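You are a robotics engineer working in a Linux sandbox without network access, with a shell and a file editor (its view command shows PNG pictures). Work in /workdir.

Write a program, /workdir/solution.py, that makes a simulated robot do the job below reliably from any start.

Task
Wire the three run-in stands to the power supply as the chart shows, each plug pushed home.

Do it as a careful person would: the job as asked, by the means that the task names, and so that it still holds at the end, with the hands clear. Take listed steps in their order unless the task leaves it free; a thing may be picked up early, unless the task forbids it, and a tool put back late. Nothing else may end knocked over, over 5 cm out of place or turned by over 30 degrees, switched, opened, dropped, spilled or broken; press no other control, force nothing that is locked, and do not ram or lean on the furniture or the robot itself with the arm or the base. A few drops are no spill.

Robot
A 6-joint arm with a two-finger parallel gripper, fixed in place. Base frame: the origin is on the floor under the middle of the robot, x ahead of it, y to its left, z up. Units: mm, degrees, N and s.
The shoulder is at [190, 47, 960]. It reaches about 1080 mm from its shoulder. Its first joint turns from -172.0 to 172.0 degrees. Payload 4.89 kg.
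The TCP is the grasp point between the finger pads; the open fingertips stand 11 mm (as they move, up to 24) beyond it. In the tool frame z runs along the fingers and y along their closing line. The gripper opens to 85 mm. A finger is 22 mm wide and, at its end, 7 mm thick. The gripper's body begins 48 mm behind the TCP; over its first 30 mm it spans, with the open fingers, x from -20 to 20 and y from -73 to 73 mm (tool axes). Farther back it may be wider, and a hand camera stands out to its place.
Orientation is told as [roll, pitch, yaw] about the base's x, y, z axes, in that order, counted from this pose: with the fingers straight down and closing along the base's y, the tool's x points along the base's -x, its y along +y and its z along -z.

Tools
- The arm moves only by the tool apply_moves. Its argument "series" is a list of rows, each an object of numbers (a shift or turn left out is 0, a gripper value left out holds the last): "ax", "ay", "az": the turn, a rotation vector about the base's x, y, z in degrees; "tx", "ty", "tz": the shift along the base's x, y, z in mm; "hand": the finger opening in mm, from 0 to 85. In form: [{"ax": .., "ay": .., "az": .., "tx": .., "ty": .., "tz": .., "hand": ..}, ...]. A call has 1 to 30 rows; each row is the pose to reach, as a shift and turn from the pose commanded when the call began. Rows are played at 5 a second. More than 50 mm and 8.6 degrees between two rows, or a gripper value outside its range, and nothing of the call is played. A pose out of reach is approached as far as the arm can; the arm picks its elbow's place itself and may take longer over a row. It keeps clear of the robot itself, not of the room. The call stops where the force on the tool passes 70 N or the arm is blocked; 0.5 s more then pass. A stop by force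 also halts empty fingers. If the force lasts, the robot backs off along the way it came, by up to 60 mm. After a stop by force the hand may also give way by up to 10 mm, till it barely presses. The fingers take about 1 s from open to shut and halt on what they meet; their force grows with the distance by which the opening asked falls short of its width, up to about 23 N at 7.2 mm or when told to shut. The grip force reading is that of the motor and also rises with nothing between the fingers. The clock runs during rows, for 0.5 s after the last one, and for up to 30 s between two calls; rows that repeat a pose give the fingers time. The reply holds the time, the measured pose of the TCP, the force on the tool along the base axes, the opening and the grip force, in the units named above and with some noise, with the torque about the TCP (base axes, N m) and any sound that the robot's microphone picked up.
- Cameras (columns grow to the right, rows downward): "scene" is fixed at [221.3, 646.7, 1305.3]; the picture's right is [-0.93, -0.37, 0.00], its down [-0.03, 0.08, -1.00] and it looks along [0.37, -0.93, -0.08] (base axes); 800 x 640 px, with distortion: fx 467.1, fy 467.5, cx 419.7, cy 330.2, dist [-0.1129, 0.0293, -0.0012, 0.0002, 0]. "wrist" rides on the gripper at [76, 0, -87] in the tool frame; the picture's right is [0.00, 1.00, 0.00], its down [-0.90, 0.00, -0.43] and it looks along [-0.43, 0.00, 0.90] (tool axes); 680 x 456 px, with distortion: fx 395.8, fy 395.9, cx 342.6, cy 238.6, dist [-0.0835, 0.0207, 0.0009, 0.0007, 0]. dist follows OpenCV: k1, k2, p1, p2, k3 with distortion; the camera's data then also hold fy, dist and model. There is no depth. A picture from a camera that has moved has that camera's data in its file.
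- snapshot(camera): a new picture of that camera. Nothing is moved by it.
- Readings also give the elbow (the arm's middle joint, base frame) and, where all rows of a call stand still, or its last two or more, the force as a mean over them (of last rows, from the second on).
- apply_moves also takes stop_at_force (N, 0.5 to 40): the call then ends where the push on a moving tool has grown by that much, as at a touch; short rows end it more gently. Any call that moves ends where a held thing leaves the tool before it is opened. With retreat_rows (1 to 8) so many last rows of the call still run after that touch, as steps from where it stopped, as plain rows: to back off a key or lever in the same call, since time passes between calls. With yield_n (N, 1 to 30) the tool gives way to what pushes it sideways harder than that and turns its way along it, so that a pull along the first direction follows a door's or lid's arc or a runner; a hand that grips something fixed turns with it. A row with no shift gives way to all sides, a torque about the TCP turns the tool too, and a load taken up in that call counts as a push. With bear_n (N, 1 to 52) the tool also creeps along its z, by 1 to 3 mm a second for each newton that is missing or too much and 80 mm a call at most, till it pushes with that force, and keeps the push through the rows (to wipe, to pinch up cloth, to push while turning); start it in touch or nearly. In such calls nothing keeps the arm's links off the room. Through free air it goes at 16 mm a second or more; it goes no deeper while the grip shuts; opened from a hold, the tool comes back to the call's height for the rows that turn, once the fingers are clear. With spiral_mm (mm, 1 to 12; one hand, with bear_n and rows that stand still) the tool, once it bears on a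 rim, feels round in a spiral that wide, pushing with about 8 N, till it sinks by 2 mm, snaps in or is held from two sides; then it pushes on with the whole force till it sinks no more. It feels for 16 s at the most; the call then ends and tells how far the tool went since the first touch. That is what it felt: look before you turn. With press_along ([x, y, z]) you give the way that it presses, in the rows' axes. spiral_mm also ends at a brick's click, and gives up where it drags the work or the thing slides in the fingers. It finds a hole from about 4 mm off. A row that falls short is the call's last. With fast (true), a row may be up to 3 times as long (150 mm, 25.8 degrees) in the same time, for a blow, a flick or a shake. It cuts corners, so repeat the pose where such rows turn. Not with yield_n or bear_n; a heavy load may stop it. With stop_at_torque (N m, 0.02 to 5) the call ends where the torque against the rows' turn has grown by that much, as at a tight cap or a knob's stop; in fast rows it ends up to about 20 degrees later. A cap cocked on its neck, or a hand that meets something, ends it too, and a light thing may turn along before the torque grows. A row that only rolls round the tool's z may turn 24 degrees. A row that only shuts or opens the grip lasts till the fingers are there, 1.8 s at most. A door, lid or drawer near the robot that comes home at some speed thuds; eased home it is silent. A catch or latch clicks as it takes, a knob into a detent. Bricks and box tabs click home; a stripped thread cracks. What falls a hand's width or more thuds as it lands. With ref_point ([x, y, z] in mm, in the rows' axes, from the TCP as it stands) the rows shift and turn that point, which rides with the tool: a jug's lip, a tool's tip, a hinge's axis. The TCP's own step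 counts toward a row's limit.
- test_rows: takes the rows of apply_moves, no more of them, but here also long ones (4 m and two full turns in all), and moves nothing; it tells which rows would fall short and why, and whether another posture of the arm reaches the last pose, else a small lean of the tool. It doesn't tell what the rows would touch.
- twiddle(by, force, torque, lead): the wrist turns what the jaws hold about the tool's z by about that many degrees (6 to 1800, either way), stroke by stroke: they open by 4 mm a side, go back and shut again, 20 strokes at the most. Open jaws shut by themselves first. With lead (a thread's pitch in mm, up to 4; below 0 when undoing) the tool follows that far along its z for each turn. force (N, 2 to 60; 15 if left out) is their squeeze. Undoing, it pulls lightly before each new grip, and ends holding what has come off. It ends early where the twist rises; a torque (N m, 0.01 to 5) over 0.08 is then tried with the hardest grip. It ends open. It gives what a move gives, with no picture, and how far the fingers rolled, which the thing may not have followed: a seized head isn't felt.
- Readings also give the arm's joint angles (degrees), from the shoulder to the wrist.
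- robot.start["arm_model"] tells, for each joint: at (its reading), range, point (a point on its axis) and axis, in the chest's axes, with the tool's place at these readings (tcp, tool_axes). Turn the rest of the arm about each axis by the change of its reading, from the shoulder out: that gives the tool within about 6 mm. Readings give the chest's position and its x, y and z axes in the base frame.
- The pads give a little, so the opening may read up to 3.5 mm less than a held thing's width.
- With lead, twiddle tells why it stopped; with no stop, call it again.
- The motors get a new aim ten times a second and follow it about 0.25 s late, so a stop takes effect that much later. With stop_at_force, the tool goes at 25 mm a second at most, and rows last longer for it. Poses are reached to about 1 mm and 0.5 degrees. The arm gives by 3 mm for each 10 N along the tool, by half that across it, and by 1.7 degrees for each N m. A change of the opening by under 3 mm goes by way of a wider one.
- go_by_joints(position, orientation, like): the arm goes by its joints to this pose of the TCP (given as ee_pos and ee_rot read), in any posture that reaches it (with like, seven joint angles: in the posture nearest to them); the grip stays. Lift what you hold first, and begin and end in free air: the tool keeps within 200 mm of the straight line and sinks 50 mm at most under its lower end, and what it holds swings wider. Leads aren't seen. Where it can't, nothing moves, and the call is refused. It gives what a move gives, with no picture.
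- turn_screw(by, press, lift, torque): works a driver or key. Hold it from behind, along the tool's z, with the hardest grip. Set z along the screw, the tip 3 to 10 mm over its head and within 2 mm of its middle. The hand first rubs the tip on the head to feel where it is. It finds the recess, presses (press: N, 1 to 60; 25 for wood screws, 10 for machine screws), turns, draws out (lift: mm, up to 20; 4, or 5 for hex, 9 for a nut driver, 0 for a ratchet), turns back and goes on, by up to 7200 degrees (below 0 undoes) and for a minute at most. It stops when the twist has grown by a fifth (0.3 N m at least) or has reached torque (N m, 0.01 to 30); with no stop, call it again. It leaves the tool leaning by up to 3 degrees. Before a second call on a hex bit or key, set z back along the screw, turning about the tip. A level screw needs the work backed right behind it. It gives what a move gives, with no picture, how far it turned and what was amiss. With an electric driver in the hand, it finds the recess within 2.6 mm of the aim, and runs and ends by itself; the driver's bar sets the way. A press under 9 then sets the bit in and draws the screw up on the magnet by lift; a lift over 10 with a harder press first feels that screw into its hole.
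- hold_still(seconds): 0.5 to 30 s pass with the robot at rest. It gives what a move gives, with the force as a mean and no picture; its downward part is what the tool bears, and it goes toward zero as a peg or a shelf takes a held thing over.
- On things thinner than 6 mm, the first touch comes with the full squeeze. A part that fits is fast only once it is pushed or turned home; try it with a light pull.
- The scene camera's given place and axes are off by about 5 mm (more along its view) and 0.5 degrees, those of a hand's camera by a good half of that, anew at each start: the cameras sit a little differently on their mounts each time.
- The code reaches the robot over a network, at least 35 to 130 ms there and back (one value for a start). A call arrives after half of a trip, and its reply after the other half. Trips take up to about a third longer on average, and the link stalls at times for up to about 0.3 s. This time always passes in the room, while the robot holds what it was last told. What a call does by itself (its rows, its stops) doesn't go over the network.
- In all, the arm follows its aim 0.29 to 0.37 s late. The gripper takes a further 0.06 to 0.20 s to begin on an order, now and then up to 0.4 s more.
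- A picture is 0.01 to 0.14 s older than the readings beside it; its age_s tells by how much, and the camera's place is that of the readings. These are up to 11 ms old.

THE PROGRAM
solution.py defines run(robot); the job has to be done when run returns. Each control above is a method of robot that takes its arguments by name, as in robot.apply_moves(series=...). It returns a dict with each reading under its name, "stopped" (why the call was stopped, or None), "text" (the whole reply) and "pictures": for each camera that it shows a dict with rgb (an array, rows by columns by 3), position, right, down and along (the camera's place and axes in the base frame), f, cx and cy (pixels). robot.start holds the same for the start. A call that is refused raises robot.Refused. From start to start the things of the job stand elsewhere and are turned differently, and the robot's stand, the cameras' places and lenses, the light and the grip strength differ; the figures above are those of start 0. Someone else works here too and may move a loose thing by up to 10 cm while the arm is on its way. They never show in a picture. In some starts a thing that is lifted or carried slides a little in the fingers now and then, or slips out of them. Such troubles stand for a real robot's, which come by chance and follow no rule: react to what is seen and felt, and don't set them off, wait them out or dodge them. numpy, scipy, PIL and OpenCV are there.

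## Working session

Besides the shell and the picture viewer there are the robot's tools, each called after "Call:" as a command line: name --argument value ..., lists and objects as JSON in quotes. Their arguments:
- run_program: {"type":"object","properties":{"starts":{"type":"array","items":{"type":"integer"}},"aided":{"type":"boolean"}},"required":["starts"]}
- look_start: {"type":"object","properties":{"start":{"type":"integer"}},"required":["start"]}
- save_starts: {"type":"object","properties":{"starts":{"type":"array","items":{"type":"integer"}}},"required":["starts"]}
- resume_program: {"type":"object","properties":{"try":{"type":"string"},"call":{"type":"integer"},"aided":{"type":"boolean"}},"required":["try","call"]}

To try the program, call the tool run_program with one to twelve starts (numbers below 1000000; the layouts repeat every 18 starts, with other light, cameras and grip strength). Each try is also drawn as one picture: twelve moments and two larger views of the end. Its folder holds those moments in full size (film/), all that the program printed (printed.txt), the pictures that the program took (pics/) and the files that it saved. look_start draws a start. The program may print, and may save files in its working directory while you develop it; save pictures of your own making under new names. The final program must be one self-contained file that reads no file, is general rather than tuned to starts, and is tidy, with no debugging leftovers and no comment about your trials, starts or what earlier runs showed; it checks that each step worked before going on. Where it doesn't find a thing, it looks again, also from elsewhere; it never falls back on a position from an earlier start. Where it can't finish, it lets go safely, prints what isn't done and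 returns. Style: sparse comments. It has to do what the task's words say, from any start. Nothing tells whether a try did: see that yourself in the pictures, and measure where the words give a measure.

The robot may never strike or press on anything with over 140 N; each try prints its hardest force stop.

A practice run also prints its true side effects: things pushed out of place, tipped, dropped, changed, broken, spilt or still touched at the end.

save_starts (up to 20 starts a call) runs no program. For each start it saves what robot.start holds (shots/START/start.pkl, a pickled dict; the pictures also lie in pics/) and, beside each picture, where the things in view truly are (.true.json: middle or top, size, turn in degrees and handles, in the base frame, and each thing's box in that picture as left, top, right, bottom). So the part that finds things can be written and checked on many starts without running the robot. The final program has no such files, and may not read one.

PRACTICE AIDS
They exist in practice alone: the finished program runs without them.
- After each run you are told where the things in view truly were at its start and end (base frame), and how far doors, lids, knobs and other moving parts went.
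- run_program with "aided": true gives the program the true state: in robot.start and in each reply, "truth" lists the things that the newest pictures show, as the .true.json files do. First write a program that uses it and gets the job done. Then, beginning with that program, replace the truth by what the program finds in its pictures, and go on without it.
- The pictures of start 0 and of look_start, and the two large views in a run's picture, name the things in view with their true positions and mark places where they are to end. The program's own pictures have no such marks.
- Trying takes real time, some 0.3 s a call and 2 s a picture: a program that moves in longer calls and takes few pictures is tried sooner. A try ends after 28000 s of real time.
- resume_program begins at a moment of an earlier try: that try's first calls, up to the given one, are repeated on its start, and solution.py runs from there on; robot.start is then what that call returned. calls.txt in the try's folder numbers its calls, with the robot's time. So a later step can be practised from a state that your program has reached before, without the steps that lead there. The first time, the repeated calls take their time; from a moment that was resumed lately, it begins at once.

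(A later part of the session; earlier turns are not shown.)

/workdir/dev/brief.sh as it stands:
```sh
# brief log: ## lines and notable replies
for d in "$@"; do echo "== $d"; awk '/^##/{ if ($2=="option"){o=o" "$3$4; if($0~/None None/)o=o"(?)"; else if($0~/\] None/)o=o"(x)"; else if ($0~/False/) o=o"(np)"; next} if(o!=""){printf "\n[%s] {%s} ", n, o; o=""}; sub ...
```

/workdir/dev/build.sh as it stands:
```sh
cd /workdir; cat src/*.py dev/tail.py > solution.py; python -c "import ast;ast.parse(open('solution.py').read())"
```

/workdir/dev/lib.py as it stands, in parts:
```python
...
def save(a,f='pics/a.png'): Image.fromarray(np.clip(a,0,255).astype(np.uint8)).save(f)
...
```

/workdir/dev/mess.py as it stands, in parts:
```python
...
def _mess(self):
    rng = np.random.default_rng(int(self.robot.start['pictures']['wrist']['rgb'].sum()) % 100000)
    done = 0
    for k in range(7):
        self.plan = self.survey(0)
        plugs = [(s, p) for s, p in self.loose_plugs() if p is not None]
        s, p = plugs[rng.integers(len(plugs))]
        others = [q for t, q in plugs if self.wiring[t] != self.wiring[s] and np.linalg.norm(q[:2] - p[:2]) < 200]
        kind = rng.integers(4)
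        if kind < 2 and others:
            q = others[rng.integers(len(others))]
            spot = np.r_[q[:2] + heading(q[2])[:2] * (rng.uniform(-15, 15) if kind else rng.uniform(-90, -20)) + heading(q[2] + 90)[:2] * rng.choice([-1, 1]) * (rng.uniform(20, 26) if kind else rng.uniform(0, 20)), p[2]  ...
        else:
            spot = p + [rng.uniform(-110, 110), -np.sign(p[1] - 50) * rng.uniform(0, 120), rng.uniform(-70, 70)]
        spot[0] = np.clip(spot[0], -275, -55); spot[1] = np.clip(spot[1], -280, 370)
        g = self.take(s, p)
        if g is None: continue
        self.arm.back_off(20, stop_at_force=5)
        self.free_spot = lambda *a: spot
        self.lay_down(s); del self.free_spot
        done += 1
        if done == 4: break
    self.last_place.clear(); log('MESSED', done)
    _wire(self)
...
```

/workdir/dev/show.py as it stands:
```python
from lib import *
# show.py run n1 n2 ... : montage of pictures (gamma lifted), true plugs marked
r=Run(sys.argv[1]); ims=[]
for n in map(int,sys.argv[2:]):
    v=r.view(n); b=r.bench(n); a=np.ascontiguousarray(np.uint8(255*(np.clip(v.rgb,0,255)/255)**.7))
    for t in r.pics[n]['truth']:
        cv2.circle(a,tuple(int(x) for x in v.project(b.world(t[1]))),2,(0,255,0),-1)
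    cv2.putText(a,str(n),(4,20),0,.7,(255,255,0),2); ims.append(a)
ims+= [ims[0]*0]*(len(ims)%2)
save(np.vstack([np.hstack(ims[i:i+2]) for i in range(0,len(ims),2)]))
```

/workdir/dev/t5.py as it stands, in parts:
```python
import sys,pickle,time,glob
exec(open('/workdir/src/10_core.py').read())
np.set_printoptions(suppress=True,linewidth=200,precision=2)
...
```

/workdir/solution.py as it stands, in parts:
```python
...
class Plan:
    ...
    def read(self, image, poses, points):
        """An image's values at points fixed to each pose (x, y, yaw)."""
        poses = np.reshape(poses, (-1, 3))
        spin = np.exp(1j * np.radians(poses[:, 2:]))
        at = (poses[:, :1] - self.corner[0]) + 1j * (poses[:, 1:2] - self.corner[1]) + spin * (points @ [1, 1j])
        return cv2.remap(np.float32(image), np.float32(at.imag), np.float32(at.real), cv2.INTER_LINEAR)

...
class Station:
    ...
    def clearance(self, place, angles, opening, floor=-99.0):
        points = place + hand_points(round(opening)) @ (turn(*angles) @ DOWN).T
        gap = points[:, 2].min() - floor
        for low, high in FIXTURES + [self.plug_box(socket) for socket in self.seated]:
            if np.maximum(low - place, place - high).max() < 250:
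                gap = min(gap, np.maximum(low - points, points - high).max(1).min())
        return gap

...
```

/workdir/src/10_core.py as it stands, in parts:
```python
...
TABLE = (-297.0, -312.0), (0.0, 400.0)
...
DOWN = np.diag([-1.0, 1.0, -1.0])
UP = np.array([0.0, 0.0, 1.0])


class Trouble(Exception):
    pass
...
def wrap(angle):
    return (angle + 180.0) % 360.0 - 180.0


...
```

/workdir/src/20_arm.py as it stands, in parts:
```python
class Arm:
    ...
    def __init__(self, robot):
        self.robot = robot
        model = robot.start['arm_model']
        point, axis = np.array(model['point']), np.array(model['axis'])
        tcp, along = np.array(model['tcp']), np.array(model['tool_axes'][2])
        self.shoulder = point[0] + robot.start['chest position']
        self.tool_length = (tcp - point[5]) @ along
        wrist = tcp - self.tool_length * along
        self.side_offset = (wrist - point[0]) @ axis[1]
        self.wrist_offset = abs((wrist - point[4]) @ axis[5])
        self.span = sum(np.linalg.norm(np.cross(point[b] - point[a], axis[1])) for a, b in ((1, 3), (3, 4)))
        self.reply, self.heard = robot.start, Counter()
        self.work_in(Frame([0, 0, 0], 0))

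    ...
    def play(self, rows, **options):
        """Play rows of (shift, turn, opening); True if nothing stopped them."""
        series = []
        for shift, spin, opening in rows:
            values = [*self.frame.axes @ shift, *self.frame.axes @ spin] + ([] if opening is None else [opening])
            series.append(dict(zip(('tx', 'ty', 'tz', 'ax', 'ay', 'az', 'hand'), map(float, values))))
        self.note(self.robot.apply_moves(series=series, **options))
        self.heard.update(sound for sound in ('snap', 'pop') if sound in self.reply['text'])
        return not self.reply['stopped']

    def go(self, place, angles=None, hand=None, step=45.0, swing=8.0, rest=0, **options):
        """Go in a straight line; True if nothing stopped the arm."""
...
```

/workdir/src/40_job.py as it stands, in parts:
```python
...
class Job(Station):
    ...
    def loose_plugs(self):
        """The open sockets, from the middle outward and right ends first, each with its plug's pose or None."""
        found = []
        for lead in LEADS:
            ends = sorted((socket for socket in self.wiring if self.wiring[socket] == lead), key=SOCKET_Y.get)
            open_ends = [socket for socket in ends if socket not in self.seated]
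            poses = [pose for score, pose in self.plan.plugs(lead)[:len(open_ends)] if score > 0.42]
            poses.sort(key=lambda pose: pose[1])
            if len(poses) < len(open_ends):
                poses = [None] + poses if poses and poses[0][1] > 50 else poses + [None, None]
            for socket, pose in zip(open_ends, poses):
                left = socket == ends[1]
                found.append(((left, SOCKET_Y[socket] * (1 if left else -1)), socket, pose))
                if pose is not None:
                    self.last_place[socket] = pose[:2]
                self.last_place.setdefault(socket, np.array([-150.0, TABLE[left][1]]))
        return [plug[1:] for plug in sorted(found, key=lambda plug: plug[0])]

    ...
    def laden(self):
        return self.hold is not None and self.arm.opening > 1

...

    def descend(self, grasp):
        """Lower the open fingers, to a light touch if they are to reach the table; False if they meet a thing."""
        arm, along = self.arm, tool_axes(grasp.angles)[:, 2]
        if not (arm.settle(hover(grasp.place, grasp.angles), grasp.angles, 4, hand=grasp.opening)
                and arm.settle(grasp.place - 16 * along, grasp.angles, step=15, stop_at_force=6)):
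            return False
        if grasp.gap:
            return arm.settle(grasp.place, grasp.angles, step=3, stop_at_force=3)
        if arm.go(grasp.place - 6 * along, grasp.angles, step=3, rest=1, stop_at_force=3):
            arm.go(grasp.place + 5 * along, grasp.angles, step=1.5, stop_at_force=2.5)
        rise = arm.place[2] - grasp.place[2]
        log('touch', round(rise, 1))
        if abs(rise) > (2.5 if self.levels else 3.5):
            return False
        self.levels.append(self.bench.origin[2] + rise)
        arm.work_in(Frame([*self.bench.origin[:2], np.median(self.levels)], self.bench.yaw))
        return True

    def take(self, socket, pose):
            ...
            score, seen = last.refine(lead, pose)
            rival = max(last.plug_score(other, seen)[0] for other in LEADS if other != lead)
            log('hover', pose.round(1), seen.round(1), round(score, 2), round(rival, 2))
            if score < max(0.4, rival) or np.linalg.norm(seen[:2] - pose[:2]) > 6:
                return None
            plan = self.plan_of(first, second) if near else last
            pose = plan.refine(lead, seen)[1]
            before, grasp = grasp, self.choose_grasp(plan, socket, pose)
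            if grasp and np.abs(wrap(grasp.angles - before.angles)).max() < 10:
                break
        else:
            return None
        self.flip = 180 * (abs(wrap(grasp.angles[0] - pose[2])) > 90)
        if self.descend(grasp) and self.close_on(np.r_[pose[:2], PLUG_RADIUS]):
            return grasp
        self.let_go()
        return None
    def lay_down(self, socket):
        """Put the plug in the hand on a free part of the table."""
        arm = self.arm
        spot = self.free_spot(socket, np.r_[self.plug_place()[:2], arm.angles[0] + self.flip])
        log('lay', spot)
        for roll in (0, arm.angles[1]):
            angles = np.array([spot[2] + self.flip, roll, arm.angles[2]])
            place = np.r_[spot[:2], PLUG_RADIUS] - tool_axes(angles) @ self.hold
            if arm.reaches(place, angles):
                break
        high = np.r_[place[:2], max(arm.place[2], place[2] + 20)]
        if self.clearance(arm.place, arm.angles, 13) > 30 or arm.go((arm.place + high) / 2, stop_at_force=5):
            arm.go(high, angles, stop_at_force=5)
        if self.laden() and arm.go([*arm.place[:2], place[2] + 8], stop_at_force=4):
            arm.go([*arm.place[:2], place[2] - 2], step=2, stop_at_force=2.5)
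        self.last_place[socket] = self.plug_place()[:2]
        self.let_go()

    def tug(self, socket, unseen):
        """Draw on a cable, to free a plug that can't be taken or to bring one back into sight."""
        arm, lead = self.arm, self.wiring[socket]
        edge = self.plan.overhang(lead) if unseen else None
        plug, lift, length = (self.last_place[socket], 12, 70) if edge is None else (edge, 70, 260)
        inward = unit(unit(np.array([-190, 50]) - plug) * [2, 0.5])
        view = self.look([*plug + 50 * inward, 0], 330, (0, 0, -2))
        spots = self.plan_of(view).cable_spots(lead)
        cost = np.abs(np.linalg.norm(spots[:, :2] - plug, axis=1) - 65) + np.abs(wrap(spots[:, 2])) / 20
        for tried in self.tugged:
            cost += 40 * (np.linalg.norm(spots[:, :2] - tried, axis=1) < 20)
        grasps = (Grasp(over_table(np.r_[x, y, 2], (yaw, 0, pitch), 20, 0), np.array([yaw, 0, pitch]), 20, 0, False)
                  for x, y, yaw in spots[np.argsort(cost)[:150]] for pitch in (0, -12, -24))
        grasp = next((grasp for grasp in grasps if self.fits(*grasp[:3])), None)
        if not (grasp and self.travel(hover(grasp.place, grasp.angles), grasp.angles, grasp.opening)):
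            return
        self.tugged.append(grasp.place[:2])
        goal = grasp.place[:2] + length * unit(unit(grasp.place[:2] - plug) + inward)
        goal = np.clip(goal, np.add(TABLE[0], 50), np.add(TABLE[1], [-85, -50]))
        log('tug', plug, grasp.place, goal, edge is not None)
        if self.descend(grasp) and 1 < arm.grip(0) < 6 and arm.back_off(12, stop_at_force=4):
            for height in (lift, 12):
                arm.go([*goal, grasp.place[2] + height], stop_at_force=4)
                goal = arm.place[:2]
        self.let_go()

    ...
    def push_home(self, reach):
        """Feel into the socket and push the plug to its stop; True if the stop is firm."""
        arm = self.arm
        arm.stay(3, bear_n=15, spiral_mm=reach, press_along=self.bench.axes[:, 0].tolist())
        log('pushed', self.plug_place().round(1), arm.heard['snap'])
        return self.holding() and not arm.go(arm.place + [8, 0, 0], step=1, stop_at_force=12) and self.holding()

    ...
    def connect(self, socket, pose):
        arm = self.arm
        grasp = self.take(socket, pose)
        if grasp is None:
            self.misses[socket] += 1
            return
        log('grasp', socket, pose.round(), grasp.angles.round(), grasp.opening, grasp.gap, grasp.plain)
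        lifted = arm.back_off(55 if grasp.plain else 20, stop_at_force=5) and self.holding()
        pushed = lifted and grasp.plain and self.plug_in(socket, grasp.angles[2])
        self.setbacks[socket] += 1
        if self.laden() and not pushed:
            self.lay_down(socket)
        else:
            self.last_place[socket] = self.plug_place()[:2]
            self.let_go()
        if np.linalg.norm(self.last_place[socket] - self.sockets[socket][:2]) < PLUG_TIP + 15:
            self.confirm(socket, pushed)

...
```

Call:
run_program --starts '[1804,1801,1814]' --aided true

```text
start 1804: the program ran to its end; ended at 608 s after 363 calls; force stops 0; side effects: none; picture: runs/018_start1804/film.png
truly, at the start (base frame, mm): red lead middle [341.0, -456.0, 751.0]; red plug middle [350.0, -206.0, 754.0], turned -3.0 degrees; red plug middle [324.0, -705.0, 754.0], turned 177.0 degrees; white lead middle [381.0, -504.0, 751.0]; white plug middle [382.0, -255.0, 754.0], turned -1.0 degrees; white plug middle [373.0, -754.0, 754.0], turned 179.0 degrees; black lead middle [527.0, -483.0, 751.0]; black plug middle [519.0, -234.0, 754.0], turned 1.0 degrees; black plug middle [528.0, -733.0, 754.0], turned -179.0 degrees
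truly, at the end (base frame, mm): red lead middle [426.0, -411.0, 767.0]; red plug middle [535.0, -250.0, 785.0], turned -104.0 degrees; red plug middle [535.0, -568.0, 784.0], turned -69.0 degrees; white lead middle [412.0, -495.0, 765.0]; white plug middle [535.0, -370.0, 785.0], turned -106.0 degrees; white plug middle [535.0, -614.0, 784.0], turned 7.0 degrees; black lead middle [407.0, -625.0, 764.0]; black plug middle [535.0, -522.0, 785.0], turned -103.0 degrees; black plug middle [535.0, -725.0, 784.0], turned -77.0 degrees; run-in chart middle [738.0, -500.0, 902.0], turned -90.0 degrees
All plugs are home.
OK calls 362 setbacks {'C': 1, '3.0 V': 2, 'B': 1} misses {'3.0 V': 1, 'B': 3} cpu 18

start 1801: the program ran to its end; ended at 692 s after 351 calls; force stops 0; side effects: none; picture: runs/018_start1801/film.png
truly, at the start (base frame, mm): red lead middle [402.0, -454.0, 751.0]; red plug middle [419.0, -205.0, 754.0], turned -4.0 degrees; red plug middle [378.0, -703.0, 754.0], turned 175.0 degrees; white lead middle [521.0, -460.0, 752.0]; white plug middle [514.0, -216.0, 754.0], turned -1.0 degrees; white plug middle [513.0, -709.0, 754.0], turned -176.0 degrees; black lead middle [533.0, -334.0, 751.0]; black plug middle [493.0, -88.0, 754.0], turned 8.0 degrees; black plug middle [564.0, -581.0, 754.0], turned -172.0 degrees; run-in chart middle [838.0, -400.0, 902.0], turned -90.0 degrees
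truly, at the end (base frame, mm): red lead middle [528.0, -311.0, 769.0]; red plug middle [635.0, -151.0, 784.0], turned -90.0 degrees; red plug middle [635.0, -468.0, 785.0], turned -87.0 degrees; white lead middle [512.0, -395.0, 765.0]; white plug middle [635.0, -270.0, 785.0], turned -96.0 degrees; white plug middle [635.0, -514.0, 784.0], turned -89.0 degrees; black lead middle [507.0, -526.0, 764.0]; black plug middle [635.0, -422.0, 784.0], turned -97.0 degrees; black plug middle [635.0, -625.0, 784.0], turned -92.0 degrees; run-in chart middle [838.0, -400.0, 902.0], turned -90.0 degrees
All plugs are home.
OK calls 350 setbacks {'4.5 V': 1, '3.0 V': 1} misses {'3.0 V': 3, 'B': 3} cpu 14

start 1814: the program ran to its end; ended at 460 s after 239 calls; force stops 0; side effects: none; picture: runs/018_start1814/film.png
truly, at the start (base frame, mm): red lead middle [397.0, -403.0, 751.0]; red plug middle [404.0, -154.0, 754.0], turned -2.0 degrees; red plug middle [384.0, -653.0, 754.0], turned 177.0 degrees; white lead middle [622.0, -343.0, 751.0]; white plug middle [623.0, -93.0, 754.0], turned -1.0 degrees; white plug middle [613.0, -593.0, 754.0], turned 179.0 degrees; black lead middle [518.0, -398.0, 751.0]; black plug middle [461.0, -155.0, 754.0], turned 13.0 degrees; black plug middle [567.0, -643.0, 754.0], turned -168.0 degrees
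truly, at the end (base frame, mm): red lead middle [526.0, -261.0, 768.0]; red plug middle [635.0, -100.0, 784.0], turned -94.0 degrees; red plug middle [635.0, -418.0, 784.0], turned -48.0 degrees; white lead middle [512.0, -344.0, 764.0]; white plug middle [635.0, -220.0, 785.0], turned -111.0 degrees; white plug middle [634.0, -463.0, 785.0], turned -80.0 degrees; black lead middle [507.0, -470.0, 764.0]; black plug middle [634.0, -372.0, 785.0], turned -102.0 degrees; black plug middle [635.0, -575.0, 784.0], turned -125.0 degrees; run-in chart middle [838.0, -350.0, 902.0], turned -90.0 degrees
All plugs are home.
OK calls 238 setbacks {'6.0 V': 1, 'B': 1} misses {} cpu 12
```

```bash
cd /workdir && cp dev/final_v1.py solution.py && sh dev/brief.sh runs/018_start1804 runs/018_start1801 | sed -E 's/(met|pushed) \[[^]]*\]( [0-9])?; //g; s/hover \[[^]]*\] \[[^]]*\]/hv/g; s/seat [^;]*; //g' | cut -c1-250
```

```text
== runs/018_start1804

[29] { 4.5V 6.0V C[(np) 3.0V(np) B[-167 A[-200.} hv 0.99 -0.23; touch 0.3; grip 11.6 [-2.2 0 24.2]; grasp C [-23 -187 -86.] [-86 22 0.] 19 0 False; lay [-100 -195 -86.37]; 
[52] { 4.5V 6.0V C[-102 3.0V(?) B[-167 A[-200.} hv 1.0 -0.3; touch 0.8; grip 12.5 [-2.4 -0 19.7]; grasp 4.5 V [-226 -159 -92.] [-92 0 -6.] 25 0 True; ends 0.5 0.25; 
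[82] { 6.0V C[-102 3.0V(np) B[-167 A[-199.} hv 0.98 -0.28; touch -0.4; grip 0.0 [-3.2 0 29.1]; 
[100] { 6.0V C[-103 3.0V(np) B[-167 A[-198.} hv 0.98 -0.26; touch -0.0; grip 11.1 [-3.5 0 24.9]; grasp 3.0 V [-30 300 83.] [82 -22 0.] 25 0 False; lay [-100 315 81.85]; 
[123] { 6.0V C[-101 3.0V B[-167 A[-198.} hv 0.97 -0.14; touch 0.8; grip 12.1 [-1.4 0 20 ]; grasp 6.0 V [-175 -210 -90.] [-90 0 -6.] 25 0 True; ends 0.25 0.25; 
[152] { C[-102 3.0V B[-164 A[-199.} hv 0.75 -0.3; touch 0.7; grip 12.5 [-4.1 0 19.7]; grasp C [-102 -183 -93.] [-92 0 -6.] 25 0 True; ends 2.0 0.75; 
[180] { 3.0V B[-164 A[-199.} hv 1.0 -0.27; hv 0.98 -0.3; grip 12.0 [-2.5 -0 23.4]; grasp B [-164 314 84.] [84 0 0.] 25 4.8 False; lay [-115 315 84.65]; 
[204] { 3.0V(np) B[-112 A[-199.} hv 0.99 -0.25; hv 0.99 -0.3; hv 1.0 -0.25; 
[218] { 3.0V(?) B[-113 A[-199.} hv 1.0 -0.28; hv 0.99 -0.3; hv 1.0 -0.3; 
[232] { 3.0V(np) B[-112.(x) A[-199.} hv 0.8 -0.24; grip 12.3 [-2.8 -0 22.4]; grasp 3.0 V [-107 256 78.] [76 0 0.] 25 4.8 False; lay [-100 165 56.96]; 
[254] { 3.0V B[-102.(x) A[-199.} hv 0.85 -0.3; touch 0.3; grip 12.3 [-3.7 0 19.4]; grasp 3.0 V [-99 165 56.] [56 0 -6.] 25 0 True; ends 4.0 0.5; 
[282] { B[-102.(x) A[-200.} tug [-102.5 314 ] [-123 252 24.07] [-163.78 195.11] False; touch 0.2; 
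[303] { B[-131 A[-200.} hv 0.99 -0.28; touch 0.1; grip 12.5 [-3 -0 19.6]; grasp B [-131 256 58.] [56 0 -6.] 25 0 True; ends 0.75 0.0; 
[330] { A[-200.} hv 1.0 -0.3; touch 0.2; grip 12.1 [-3.7 0 19.7]; grasp A [-200 346 76.] [76 0 -6.] 25 0 True; ends 1.0 -0.75; 
== runs/018_start1801

[29] { 4.5V 6.0V C[3.0V B[-134.(np) A[-231.} hv 1.0 -0.3; touch 0.8; grip 12.4 [-3.4 -0 19.4]; grasp 4.5 V [-271 -258 -94.] [-93 0 -6.] 25 0 True; ends 2.25 0.5; 
[55] { 6.0V C[3.0V B[-135.(np) A[-223.} hv 0.93 -0.16; touch 0.4; grip 12.3 [-2.9 0 19.5]; grasp 6.0 V [-136 -264 -84.] [-85 0 -6.] 25 0 True; ends 0.25 -0.25; 
[82] { C[3.0V B[-136.(np) A[-223.} hv 0.92 -0.3; touch 0.2; grip 12.3 [-2.9 0 19.3]; grasp C [-86 -136 -80.] [-80 0 -6.] 25 0 True; ends 2.25 0.5; 
[127] { 3.0V(x) B[-141.(x) A[-224 3.0V(x) B[-141.(x) A[-224 3.0V(x) B[-141.(np) A[-223 3.0V(x) B[-141.(x) A[-224.} tug [-124 255.75] [-131 191 24.07] [-165.06 129.85] False; touch -0.2; 
[148] { 3.0V(x) B[-141.(x) A[-223.} tug [-166.5 194.5] [-166 130 24.07] [-185.65 62.81] False; touch -0.2; 
[168] { 3.0V(np) B[-141.(x) A[-223.} hv 0.79 -0.24; touch -0.0; grip 11.8 [1.6 0 18.8]; grasp 3.0 V [-182 130 82.] [74 0 -6.] 25 0 True; ends -4.75 -1.25; lay [-100 30 0.39]; 
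[193] { 3.0V B[-96.(x) A[-224.} hv 0.99 -0.3; touch 0.1; grip 12.0 [-2.7 0 19.4]; grasp A [-224 276 62.] [60 0 -6.] 25 0 True; ends 1.75 0.25; 
[219] { 3.0V(?) B[-96.(x)} tug [-95.75 204 ] [-142 157 24.07] [-200.14 118.02] False; touch -0.1; <<230 455.9 apply13 p[-226.3 258.4 335.5] a[0.1 0.4 -1.7] F[-0.3 0.2 0.1] w85.3 heard: pop>> 
[239] { 3.0V B[-148.} hv 0.87 -0.19; touch -0.0; grip 11.9 [-3.1 -0 19.4]; grasp B [-148 176 38.] [38 0 -6.] 25 0 True; ends -1.25 -1.75; 
[265] { 3.0V} hv 0.91 -0.3; touch 0.1; grip 12.4 [-2.5 0 19.3]; grasp 3.0 V [-104 31 2.] [3 0 -6.] 25 0 True; ends 2.75 0.0; grip 11.8 [-3.9 -0 12.9]; grip 0.0 [-2.9 -0 12.9]; 
[317] { 4.5V} hv 1.0 -0.3; touch -0.0; grip 12.3 [-2.6 -0 19.3]; grasp 4.5 V [-24 70 -14.] [-14 0 -6.] 25 0 True; ends 1.25 0.0; 
```

```bash
cd /workdir && sed -n '/^219 /,/^231 /p' runs/018_start1801/log.txt | cut -c1-140; sed -n '/^204 /,/^208 /p' runs/018_start1804/log.txt | cut -c1-140; PYTHONPATH=$PYTHONPATH:dev python dev/show.py runs/018_start1801 219 231 && python -c "
from PIL import Image
i=Image.open('pics/a.png'); i.resize((i.width*7//8,i.height*7//8)).save('pics/a.png')"
```

```text
219 431.5 apply9  p[-140.8  155.6   88.5] a[60.   0.1 -0.2] F[-0.  -0.2 -0.9] w20.2 
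## tug [-95.75 204.  ] [-142.    157.     24.07] [-200.14  118.02] False
220 432.9 apply3  p[-141.9  156.8   89.5] a[59.9 -0.2  0.2] F[ 0.1  0.  -0.1] w20.2 
221 436.1 apply6 stop_a=6 p[-142.7  157.1   40. ] a[59.9  0.1 -0.2] F[-0.   0.  -0.4] w20.2 
222 437.9 apply5 stop_a=3 p[-141.6  157.3   30.3] a[59.9  0.1 -0.2] F[0.2 0.4 0. ] w20.2 
223 439.9 apply8 stop_a=2.5 p[-141.8  157.2   24. ] a[60.4 -0.1  0.2] F[-0.  -0.6  0.8] w20.2 stopped in row 7: TOUCH
## touch -0.1
224 441.6 apply2  p[-141.8  157.2   24.1] a[60.4 -0.1  0.2] F[0.1 0.3 0.1] w3.1 
225 442.9 apply1 stop_a=4 p[-141.8  157.1   36. ] a[60.4 -0.1  0.2] F[ 0.4 -0.6  0.1] w3.1 
226 446.5 apply2 stop_a=4 p[-191.3  123.9   36.3] a[60.4 -0.1  0.2] F[1.  0.9 0. ] w3.1 stopped in row 2: TOUCH
227 447.5 apply1 stop_a=4 p[-191.1  123.9   36.4] a[60.4 -0.1  0.2] F[0.7 0.9 1.5] w3.1 
228 449.1 apply2  p[-190.2  124.4   36.6] a[60.4 -0.2  0.1] F[2.9 1.3 0.3] w22.3 
229 452.5 apply6 stop_a=10 p[-189.5  124.7  100.5] a[60.3 -0.3  0. ] F[ 4.2  3.1 -1.2] w22.4 
230 455.9 apply13  p[-226.3  258.4  335.5] a[ 0.1  0.4 -1.7] F[-0.3  0.2  0.1] w85.3 heard: pop
231 0.0 snaps camera=wrist
204 0.0 snaps camera=wrist
## hover [-112.5  315.5   77.5] [-113.5  315.2   78.5] 0.99 -0.25
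205 347.4 apply5  p[-115.7  305.    89.7] a[77.9 -0.1 -6. ] F[-0.   0.   0.1] w25.2 
206 0.0 snaps camera=wrist
## hover [-113.   315.2   78. ] [-113.2  315.2   77.5] 0.99 -0.3
207 349.3 apply5  p[-114.6  299.8   88.4] a[89.5 -0.2 -6. ] F[-0.1 -0.   0. ] w25.2 
208 0.0 snaps camera=wristTraceback (most recent call last):
  File "/workdir/dev/show.py", line 5, in <module>
    v=r.view(n); b=r.bench(n); a=np.ascontiguousarray(np.uint8(255*(np.clip(v.rgb,0,255)/255)**.7))
  File "/workdir/dev/lib.py", line 22, in view
    p=s.pics[n]; b=s.bench(n)
      ~~~~~~^^^
KeyError: 219
```

View /workdir/pics/a.png

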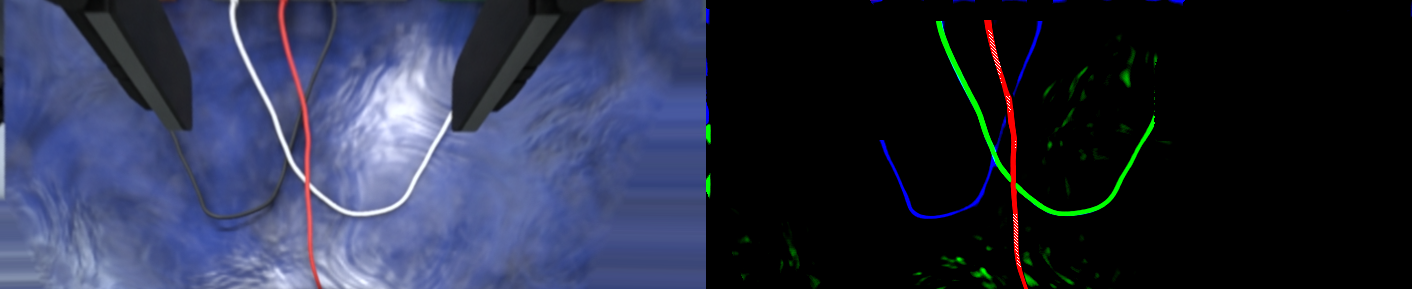

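```bash
cd /workdir && PYTHONPATH=$PYTHONPATH:dev python dev/show.py runs/018_start1801 218 231 && python -c "
from PIL import Image
i=Image.open('pics/a.png'); i.resize((i.width*7//8,i.height*7//8)).save('pics/b.png')"
```

```text
(no output)
```

View /workdir/pics/b.png

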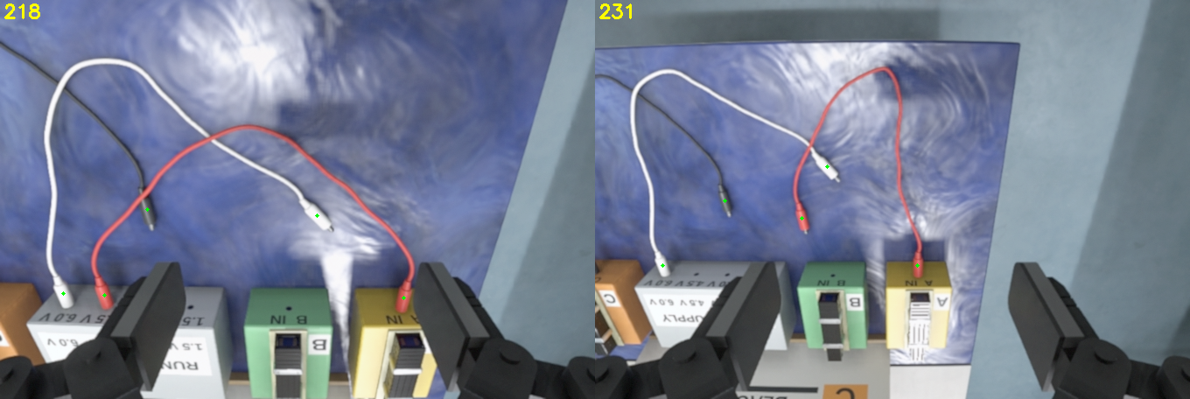

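```bash
cd /workdir && sed -n '/^82 /,/^89 /p' runs/018_start1804/log.txt | cut -c1-150; grep -A4 "^## touch" runs/018_start1804/log.txt | grep -c . ; grep "option 3.0" runs/018_start1804/log.txt | head -4
```

```text
82 0.0 snaps camera=wrist
## hover [-29.2 299.   84. ] [-30.2 298.2  85. ] 0.98 -0.28
83 136.5 apply3  p[-64.7 299.6  88.2] a[ 84.  -22.1   0.1] F[-0.1  0.  -0. ] w25.0 
84 139.4 apply6 stop_a=6 p[-43.6 299.5  44. ] a[ 84.  -22.2   0.1] F[-0.1 -0.1  0.2] w25.0 
85 140.7 apply3 stop_a=6 p[-45.3 296.4  44.2] a[ 83.9 -21.5  -0.2] F[-0.2  0.  -0.2] w25.0 
86 142.3 apply5 stop_a=3 p[-42.  297.2  35.9] a[ 84.  -22.1   0.1] F[-0.7 -0.5 -0.1] w25.0 
87 144.3 apply9 stop_a=2.5 p[-39.3 296.9  28.9] a[ 84.1 -22.1   0.1] F[-0.2  1.   0.2] w25.0 stopped in row 7: TOUCH
## touch -0.4
88 145.9 apply2  p[-39.5 296.7  33.7] a[ 84.1 -22.4   0.2] F[-0.8  0.5  6.9] w0.0 
## grip 0.0 [-3.2  0.  29.1]
89 147.8 apply2  p[-39.5 296.7  33.2] a[ 84.1 -22.4   0.2] F[ 0.3 -0.2  0.1] w22.2 
59
##  option 3.0 V [-32. 310.  88.] False -5
##  option 3.0 V None None 23
##  option 3.0 V [-31. 298.  83.] False -6
##  option 3.0 V [-30. 300.  83.] False -3
```

```bash
cd /workdir && python - <<'E'
s=open('src/40_job.py').read()
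s=s.replace("""                if pose is not None:
                    self.last_place[socket] = pose[:2]
                self.last_place.setdefault(socket, np.array([-150.0, TABLE[left][1]]))
""","""                before = self.last_place.setdefault(socket, np.array([-150.0, TABLE[left][1]]))
                if pose is not None:
                    self.last_place[socket] = pose[:2]
                    if np.linalg.norm(pose[:2] - before) > 20:
                        self.misses[socket] = 0
""")
s=s.replace("np.abs(wrap(grasp.angles - before.angles)).max() < 10:","np.abs(wrap(grasp.angles - before.angles)).max() < 16:")
s=s.replace('''    def descend(self, grasp):
''','''    def drag(self, place, angles=None):
        """Go sideways with a lead in the hand; if a cable holds it back, give it slack again and return False."""
        arm, start = self.arm, self.arm.place
        if arm.go(place, angles, stop_at_force=4.5):
            return True
        back = start - arm.place
        arm.go(arm.place + back * 30 / max(np.linalg.norm(back), 30), stop_at_force=8)
        return False

    def descend(self, grasp):
''')
s=s.replace("""        if self.clearance(arm.place, arm.angles, 13) > 30 or arm.go((arm.place + high) / 2, stop_at_force=5):
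            arm.go(high, angles, stop_at_force=5)
""","""        if self.clearance(arm.place, arm.angles, 13) > 30 or self.drag((arm.place + high) / 2):
            self.drag(high, angles)
""")
s=s.replace("""            for height in (lift, 12):
                arm.go([*goal, grasp.place[2] + height], stop_at_force=4)
                goal = arm.place[:2]
""","""            self.drag([*goal, grasp.place[2] + lift])
            arm.go([*arm.place[:2], grasp.place[2] + 8], stop_at_force=4)
            self.setbacks[socket] += 1
""")
s=s.replace("""        self.setbacks[socket] += 1
        if self.laden() and not pushed:
""","""        self.setbacks[socket] += 1
        if grasp.plain and not pushed:
            print(f'The {self.wiring[socket]} plug did not get into {socket} this time.')
        if self.laden() and not pushed:
""")
open('src/40_job.py','w').write(s)
s=open('src/20_arm.py').read()
s=s.replace("""        self.heard.update(sound for sound in ('snap', 'pop') if sound in self.reply['text'])
""","""        for event in ('snap', *MISHAPS):
            if event in self.reply['text']:
                self.events[event] += 1
                if event in MISHAPS:
                    print(MISHAPS[event])
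""").replace("self.reply, self.heard =","self.reply, self.events =")
open('src/20_arm.py','w').write(s)
s=open('src/40_job.py').read().replace("arm.heard[","arm.events[")
open('src/40_job.py','w').write(s)
s=open('src/10_core.py').read()
s=s.replace("""UP = np.array([0.0, 0.0, 1.0])
""","""UP = np.array([0.0, 0.0, 1.0])
MISHAPS = {'left the tool': 'A lead slipped out of the fingers.', 'thud': 'Something was heard to fall.',
           'pop': 'A plug was heard coming out of its socket.'}
""")
open('src/10_core.py','w').write(s)
E
grep -n "heard" src/*.py | cut -c1-140; sh dev/build.sh; cat dev/mess.py >> solution.py; sed -i 's/spot\[0\] = np.clip(spot\[0\], -275, -55)/spot[0] = np.clip(spot[0], -275 + 150 * max(np.cos(np.radians(spot[2])), 0), -55)/' solution.py dev/mess.py
```

```text
src/10_core.py:38:MISHAPS = {'left the tool': 'A lead slipped out of the fingers.', 'thud': 'Something was heard to fall.',
src/10_core.py:39:           'pop': 'A plug was heard coming out of its socket.'}
src/40_job.py:393:        """Look at each socket once more and draw back; True if all plugs are home and none was heard coming out."""
```

Call:
run_program --starts '[55,58,49,47]' --aided true

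```text
start 55: the program ran to its end; ended at 685 s after 365 calls; force stops 0; side effects: none; picture: runs/019_start55/film.png
truly, at the start (base frame, mm): red lead middle [402.0, -454.0, 751.0]; red plug middle [419.0, -205.0, 754.0], turned -4.0 degrees; red plug middle [378.0, -703.0, 754.0], turned 175.0 degrees; white lead middle [521.0, -460.0, 752.0]; white plug middle [514.0, -216.0, 754.0], turned -1.0 degrees; white plug middle [513.0, -709.0, 754.0], turned -176.0 degrees; black lead middle [533.0, -334.0, 751.0]; black plug middle [493.0, -88.0, 754.0], turned 8.0 degrees
truly, at the end (base frame, mm): red lead middle [526.0, -311.0, 764.0]; red plug middle [634.0, -150.0, 783.0], turned -72.0 degrees; red plug middle [635.0, -468.0, 784.0], turned -40.0 degrees; white lead middle [512.0, -396.0, 764.0]; white plug middle [635.0, -270.0, 785.0], turned -102.0 degrees; white plug middle [634.0, -514.0, 784.0], turned -83.0 degrees; black lead middle [518.0, -529.0, 764.0]; black plug middle [634.0, -422.0, 783.0], turned -78.0 degrees; black plug middle [634.0, -625.0, 784.0], turned -85.0 degrees; run-in chart middle [838.0, -400.0, 902.0], turned -90.0 degrees
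All plugs are home.
OK calls 364 setbacks {'A': 2} misses {'4.5 V': 0, 'A': 0, '6.0 V': 0, 'B': 0, 'C': 0, '3.0 V': 0} cpu 16

start 58: the program ran to its end; ended at 752 s after 412 calls; force stops 1, the hardest at 70 N; side effects: none; picture: runs/019_start58/film.png
truly, at the start (base frame, mm): red lead middle [341.0, -456.0, 751.0]; red plug middle [350.0, -206.0, 754.0], turned -3.0 degrees; red plug middle [324.0, -705.0, 754.0], turned 177.0 degrees; white lead middle [381.0, -504.0, 751.0]; white plug middle [382.0, -255.0, 754.0], turned -1.0 degrees; white plug middle [373.0, -754.0, 754.0], turned 179.0 degrees; black lead middle [527.0, -483.0, 751.0]; black plug middle [519.0, -234.0, 754.0], turned 1.0 degrees; black plug middle [528.0, -733.0, 754.0], turned -179.0 degrees; run-in chart middle [738.0, -500.0, 902.0], turned -90.0 degrees
truly, at the end (base frame, mm): red lead middle [426.0, -411.0, 768.0]; red plug middle [535.0, -250.0, 784.0], turned -94.0 degrees; red plug middle [535.0, -568.0, 784.0], turned -85.0 degrees; white lead middle [423.0, -507.0, 765.0]; white plug middle [535.0, -370.0, 785.0], turned -92.0 degrees; white plug middle [535.0, -614.0, 784.0], turned -77.0 degrees; black lead middle [407.0, -624.0, 765.0]; black plug middle [535.0, -522.0, 784.0], turned -91.0 degrees; black plug middle [535.0, -725.0, 784.0], turned -61.0 degrees; run-in chart middle [738.0, -500.0, 902.0], turned -90.0 degrees
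A lead slipped out of the fingers.
All plugs are home.
OK calls 411 setbacks {'C': 1, '3.0 V': 1, 'B': 1} misses {'4.5 V': 0, 'A': 0, '6.0 V': 0, 'B': 0, 'C': 0, '3.0 V': 0} cpu 22

start 49: the program ran to its end; ended at 821 s after 448 calls; force stops 0; side effects: none; picture: runs/019_start49/film.png
truly, at the start (base frame, mm): red lead middle [466.0, -483.0, 751.0]; red plug middle [494.0, -235.0, 754.0], turned -7.0 degrees; red plug middle [430.0, -731.0, 754.0], turned 172.0 degrees; white lead middle [609.0, -558.0, 752.0]; white plug middle [568.0, -317.0, 754.0], turned 7.0 degrees; white plug middle [675.0, -793.0, 754.0], turned -164.0 degrees; black lead middle [615.0, -468.0, 752.0]; black plug middle [601.0, -222.0, 754.0], turned -173.0 degrees; black plug middle [617.0, -716.0, 754.0], turned -2.0 degrees
truly, at the end (base frame, mm): red lead middle [576.0, -410.0, 767.0]; red plug middle [685.0, -250.0, 785.0], turned -99.0 degrees; red plug middle [685.0, -568.0, 784.0], turned -82.0 degrees; white lead middle [563.0, -491.0, 762.0]; white plug middle [684.0, -370.0, 785.0], turned -132.0 degrees; white plug middle [684.0, -614.0, 784.0], turned -71.0 degrees; black lead middle [616.0, -577.0, 767.0]; black plug middle [684.0, -522.0, 785.0], turned -103.0 degrees; black plug middle [685.0, -725.0, 784.0], turned 98.0 degrees; run-in chart middle [888.0, -500.0, 902.0], turned -90.0 degrees
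A lead slipped out of the fingers.
All plugs are home.
OK calls 447 setbacks {'6.0 V': 1, 'B': 1, 'C': 1} misses {'4.5 V': 0, 'A': 0, '6.0 V': 0, 'B': 0, 'C': 0, '3.0 V': 0} cpu 23

start 47: the program ran to its end; ended at 753 s after 399 calls; force stops 0; side effects: none; picture: runs/019_start47/film.png
truly, at the start (base frame, mm): red lead middle [497.0, -419.0, 751.0]; red plug middle [462.0, -171.0, 754.0], turned 7.0 degrees; red plug middle [525.0, -667.0, 754.0], turned -173.0 degrees; white lead middle [608.0, -323.0, 751.0]; white plug middle [565.0, -77.0, 754.0], turned 10.0 degrees; white plug middle [644.0, -570.0, 754.0], turned -171.0 degrees; black lead middle [618.0, -374.0, 752.0]; black plug middle [646.0, -126.0, 754.0], turned 173.0 degrees; black plug middle [583.0, -621.0, 754.0], turned -8.0 degrees
truly, at the end (base frame, mm): red lead middle [654.0, -231.0, 778.0]; red plug middle [685.0, -100.0, 785.0], turned 82.0 degrees; red plug middle [685.0, -418.0, 784.0], turned -72.0 degrees; white lead middle [562.0, -343.0, 764.0]; white plug middle [685.0, -220.0, 784.0], turned -90.0 degrees; white plug middle [685.0, -464.0, 784.0], turned -76.0 degrees; black lead middle [557.0, -473.0, 764.0]; black plug middle [685.0, -372.0, 785.0], turned -117.0 degrees; black plug middle [685.0, -575.0, 784.0], turned -84.0 degrees; run-in chart middle [888.0, -350.0, 902.0], turned -90.0 degrees
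All plugs are home.
OK calls 398 setbacks {'6.0 V': 1, 'A': 1} misses {'4.5 V': 0, 'A': 0, '6.0 V': 0, 'B': 0, 'C': 0, '3.0 V': 0} cpu 19
```

```bash
cd /workdir && n=$(grep -n "stopped" runs/019_start58/log.txt | grep -v "TOUCH\|left the tool" | head -1 | cut -d: -f1); grep -n "MESSED" runs/019_start58/log.txt; sed -n "$((n-7)),$((n+7))p" runs/019_start58/log.txt | cut -c1-260; echo line $n
```

```text
160:## MESSED 4
54 88.0 apply8 stop_a=2.5 p[-141.4 -113.1   24.3] a[-122.3    0.    -5.6] F[-0.1  0.   0.4] w25.2 stopped in row 7: TOUCH
## touch -0.5
55 89.7 apply2  p[-141.4 -113.1   25. ] a[-122.3    0.    -5.6] F[ 0.4 -0.2  0.7] w12.2 
## grip 12.2 [-2.8 -0.  19. ]
56 91.2 apply2 stop_a=5 p[-141.2 -111.2   44.6] a[-122.3   -0.1   -5.6] F[-0.4 -0.3  0.2] w12.2 
## lay [ -55.   -189.18 -111.13]
57 96.5 apply3 stop_a=4.5 p[ -52.6 -185.5   44.7] a[-111.5    0.1   -5.9] F[-0.1 -0.3 -0.4] w12.2 
58 97.8 apply1 stop_a=4 p[ -53.7 -186.3   35.6] a[-111.5    0.8   -5.9] F[-4.9  1.3  1. ] w12.2 stops so far: 1, the hardest at 70 N | stopped in row 1: the force on the tool passed its limit at 70 N (the readings are from after the stop)
59 99.1 apply2  p[ -54.7 -186.4   35.2] a[-111.5    0.9   -5.8] F[-4.1  0.6 -0.1] w21.2 stops so far: 1, the hardest at 70 N
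60 102.4 apply6 stop_a=10 p[ -51.4 -179.   101.5] a[-111.4    0.7   -5.9] F[-0.6  0.3  0.3] w21.6 stops so far: 1, the hardest at 70 N
61 107.1 apply20  p[-224.7 -160.7  334.7] a[ 0.1 -0.2 -1.8] F[-0.   0.3  0.3] w85.2 stops so far: 1, the hardest at 70 N
62 0.0 snaps camera=wrist
63 109.5 apply8  p[-225.    49.5  334.4] a[-0.   0.1 -2.1] F[-0.2  0.6 -0.2] w85.2 stops so far: 1, the hardest at 70 N
64 0.0 snaps camera=wrist
65 111.9 apply8  p[-224.6  259.8  335.5] a[-0.   0.1 -2.1] F[ 0.2  0.5 -0.2] w85.2 stops so far: 1, the hardest at 70 N
line 66
```

```bash
cd /workdir; ls; wc -l src/*.py; cat dev/final.sh; grep -n "def " src/*.py | head -200
```

```text
data
dev
pics
runs
shots
solution.py
src
start0
  243 src/10_core.py
   53 src/12_chart.py
   37 src/15_hand.py
  123 src/17_plan.py
   26 src/18_outline.py
  101 src/20_arm.py
  138 src/30_station.py
  429 src/40_job.py
 1150 total
cd /workdir; cat src/*.py | grep -v '^ *log(' > solution.py; python -c "import ast;ast.parse(open('solution.py').read())"
awk 'length>120{print FILENAME": "FNR": too long"}' solution.py; python -m pyflakes solution.py 2>&1 | head
src/10_core.py:46:def turn(yaw=0.0, roll=0.0, pitch=0.0):
src/10_core.py:50:def heading(yaw):
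src/10_core.py:54:def wrap(angle):
src/10_core.py:58:def unit(v):
src/10_core.py:62:def grid(*axes):
src/10_core.py:67:    def __init__(self, origin, yaw):
src/10_core.py:70:    def world(self, p):
src/10_core.py:73:    def local(self, p):
src/10_core.py:80:    def __init__(self, picture, balance=1.0):
src/10_core.py:91:    def correct(self, fix):
src/10_core.py:98:    def project(self, points):
src/10_core.py:109:    def sample(self, points):
src/10_core.py:118:    def hide(self, corners):
src/10_core.py:125:    def hit(self, point, anchor, normal):
src/10_core.py:131:def paints(rgb):
src/10_core.py:140:def grey_balance(rgb):
src/10_core.py:147:def find_row(view, height):
src/10_core.py:169:def find_holes(view, bench):
src/10_core.py:194:def fit_bench(sockets):
src/10_core.py:202:def name_holes(view, bench, slack):
src/10_core.py:225:def calibrate(sightings):
src/10_core.py:231:    def misfit(x):
src/12_chart.py:3:def read_labels(view, bench, sockets):
src/12_chart.py:9:def find_chart(view, bench):
src/12_chart.py:26:def read_chart(view, bench, labels):
src/12_chart.py:32:    def print_at(row, yaw, right, up):
src/12_chart.py:37:    def likeness(yaw):
src/15_hand.py:3:def finger_length(opening):
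src/15_hand.py:8:def hand_parts(opening):
src/15_hand.py:26:def hand_points(opening):
src/15_hand.py:33:def white_balance(view, bench):
src/17_plan.py:3:def zone(along, across):
src/17_plan.py:10:    def __init__(self, views, bench):
src/17_plan.py:22:    def evidence(rgb, seen):
src/17_plan.py:23:        def usual(value):
src/17_plan.py:26:        def ground(value, scale):
src/17_plan.py:30:        def ramp(value, low, high):
src/17_plan.py:45:    def read(self, image, poses, points):
src/17_plan.py:52:    def plug_score(self, lead, poses):
src/17_plan.py:56:        def mean(points):
src/17_plan.py:65:    def refine(self, lead, pose):
src/17_plan.py:72:    def trail(self, lead, pose):
src/17_plan.py:80:    def orient(self, lead, pose):
src/17_plan.py:85:    def plugs(self, lead):
src/17_plan.py:100:    def cable_spots(self, lead):
src/17_plan.py:111:    def overhang(self, lead):
src/17_plan.py:119:    def crowding(self, poses, opening, inner, over_cables=False):
src/18_outline.py:3:def plug_ends(view, centre, axis, ahead):
src/18_outline.py:9:    def edge(points, outward):
src/18_outline.py:14:    def flanks(along, radius):
src/18_outline.py:17:    def relief(u):
src/20_arm.py:6:    def __init__(self, robot):
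src/20_arm.py:20:    def work_in(self, frame):
src/20_arm.py:24:    def note(self, reply):
src/20_arm.py:34:    def posture(self, place, angles):
src/20_arm.py:46:    def reaches(self, place, angles, spare=15.0):
src/20_arm.py:50:    def play(self, rows, **options):
src/20_arm.py:64:    def go(self, place, angles=None, hand=None, step=45.0, swing=8.0, rest=0, **options):
src/20_arm.py:84:    def settle(self, place, angles, within=1.3, **options):
src/20_arm.py:93:    def stay(self, count, hand=None, **options):
src/20_arm.py:96:    def grip(self, opening):
src/20_arm.py:100:    def back_off(self, distance, **options):
src/30_station.py:6:    def __init__(self, robot):
src/30_station.py:12:    def bench(self):
src/30_station.py:15:    def plug_box(self, socket):
src/30_station.py:18:    def clearance(self, place, angles, opening, floor=-99.0):
src/30_station.py:26:    def travel(self, place, angles, hand=None, rest=0, **options):
src/30_station.py:42:    def picture(self):
src/30_station.py:50:    def look(self, target, distance, angles):
src/30_station.py:66:    def first_looks(self):
src/30_station.py:79:    def find_bench(self):
src/30_station.py:100:    def find_sockets(self):
src/30_station.py:120:    def read_wiring(self, face):
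src/30_station.py:129:    def plan_of(self, *views):
src/30_station.py:134:    def survey(self, count):
src/40_job.py:6:def grasp_kinds():
src/40_job.py:21:def tool_axes(angles):
src/40_job.py:25:def over_table(pinch, angles, opening, gap):
src/40_job.py:32:def hover(place, angles):
src/40_job.py:37:    def __init__(self, robot):
src/40_job.py:48:    def fits(self, place, angles, opening):
src/40_job.py:53:    def entry_angles(self, socket, pitch):
src/40_job.py:66:    def choose_grasp(self, plan, socket, pose, plain_only=False):
src/40_job.py:72:        def free(slide, twist, opening, shallow):
src/40_job.py:93:    def seated_end(self, socket):
src/40_job.py:97:    def free_spot(self, socket, pose):
src/40_job.py:112:    def loose_plugs(self):
src/40_job.py:132:    def would_cover(self, socket, other):
src/40_job.py:138:    def next_step(self):
src/40_job.py:162:    def laden(self):
src/40_job.py:165:    def holding(self):
src/40_job.py:169:    def plug_place(self):
src/40_job.py:172:    def close_on(self, plug):
src/40_job.py:178:    def let_go(self):
src/40_job.py:184:    def drag(self, place, angles=None):
src/40_job.py:193:    def descend(self, grasp):
src/40_job.py:211:    def take(self, socket, pose):
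src/40_job.py:242:    def lay_down(self, socket):
src/40_job.py:260:    def tug(self, socket, unseen):
src/40_job.py:288:    def push_home(self, reach):
src/40_job.py:295:    def sits_well(self):
src/40_job.py:301:    def plug_in(self, socket, pitch):
src/40_job.py:305:        def at(x, z=0):
src/40_job.py:323:    def confirm(self, socket, pushed=False):
src/40_job.py:358:    def connect(self, socket, pose):
src/40_job.py:378:    def advance(self):
src/40_job.py:392:    def all_home(self):
src/40_job.py:399:    def wire(self):
src/40_job.py:407:    def stand_clear(self):
src/40_job.py:417:def run(robot):
```

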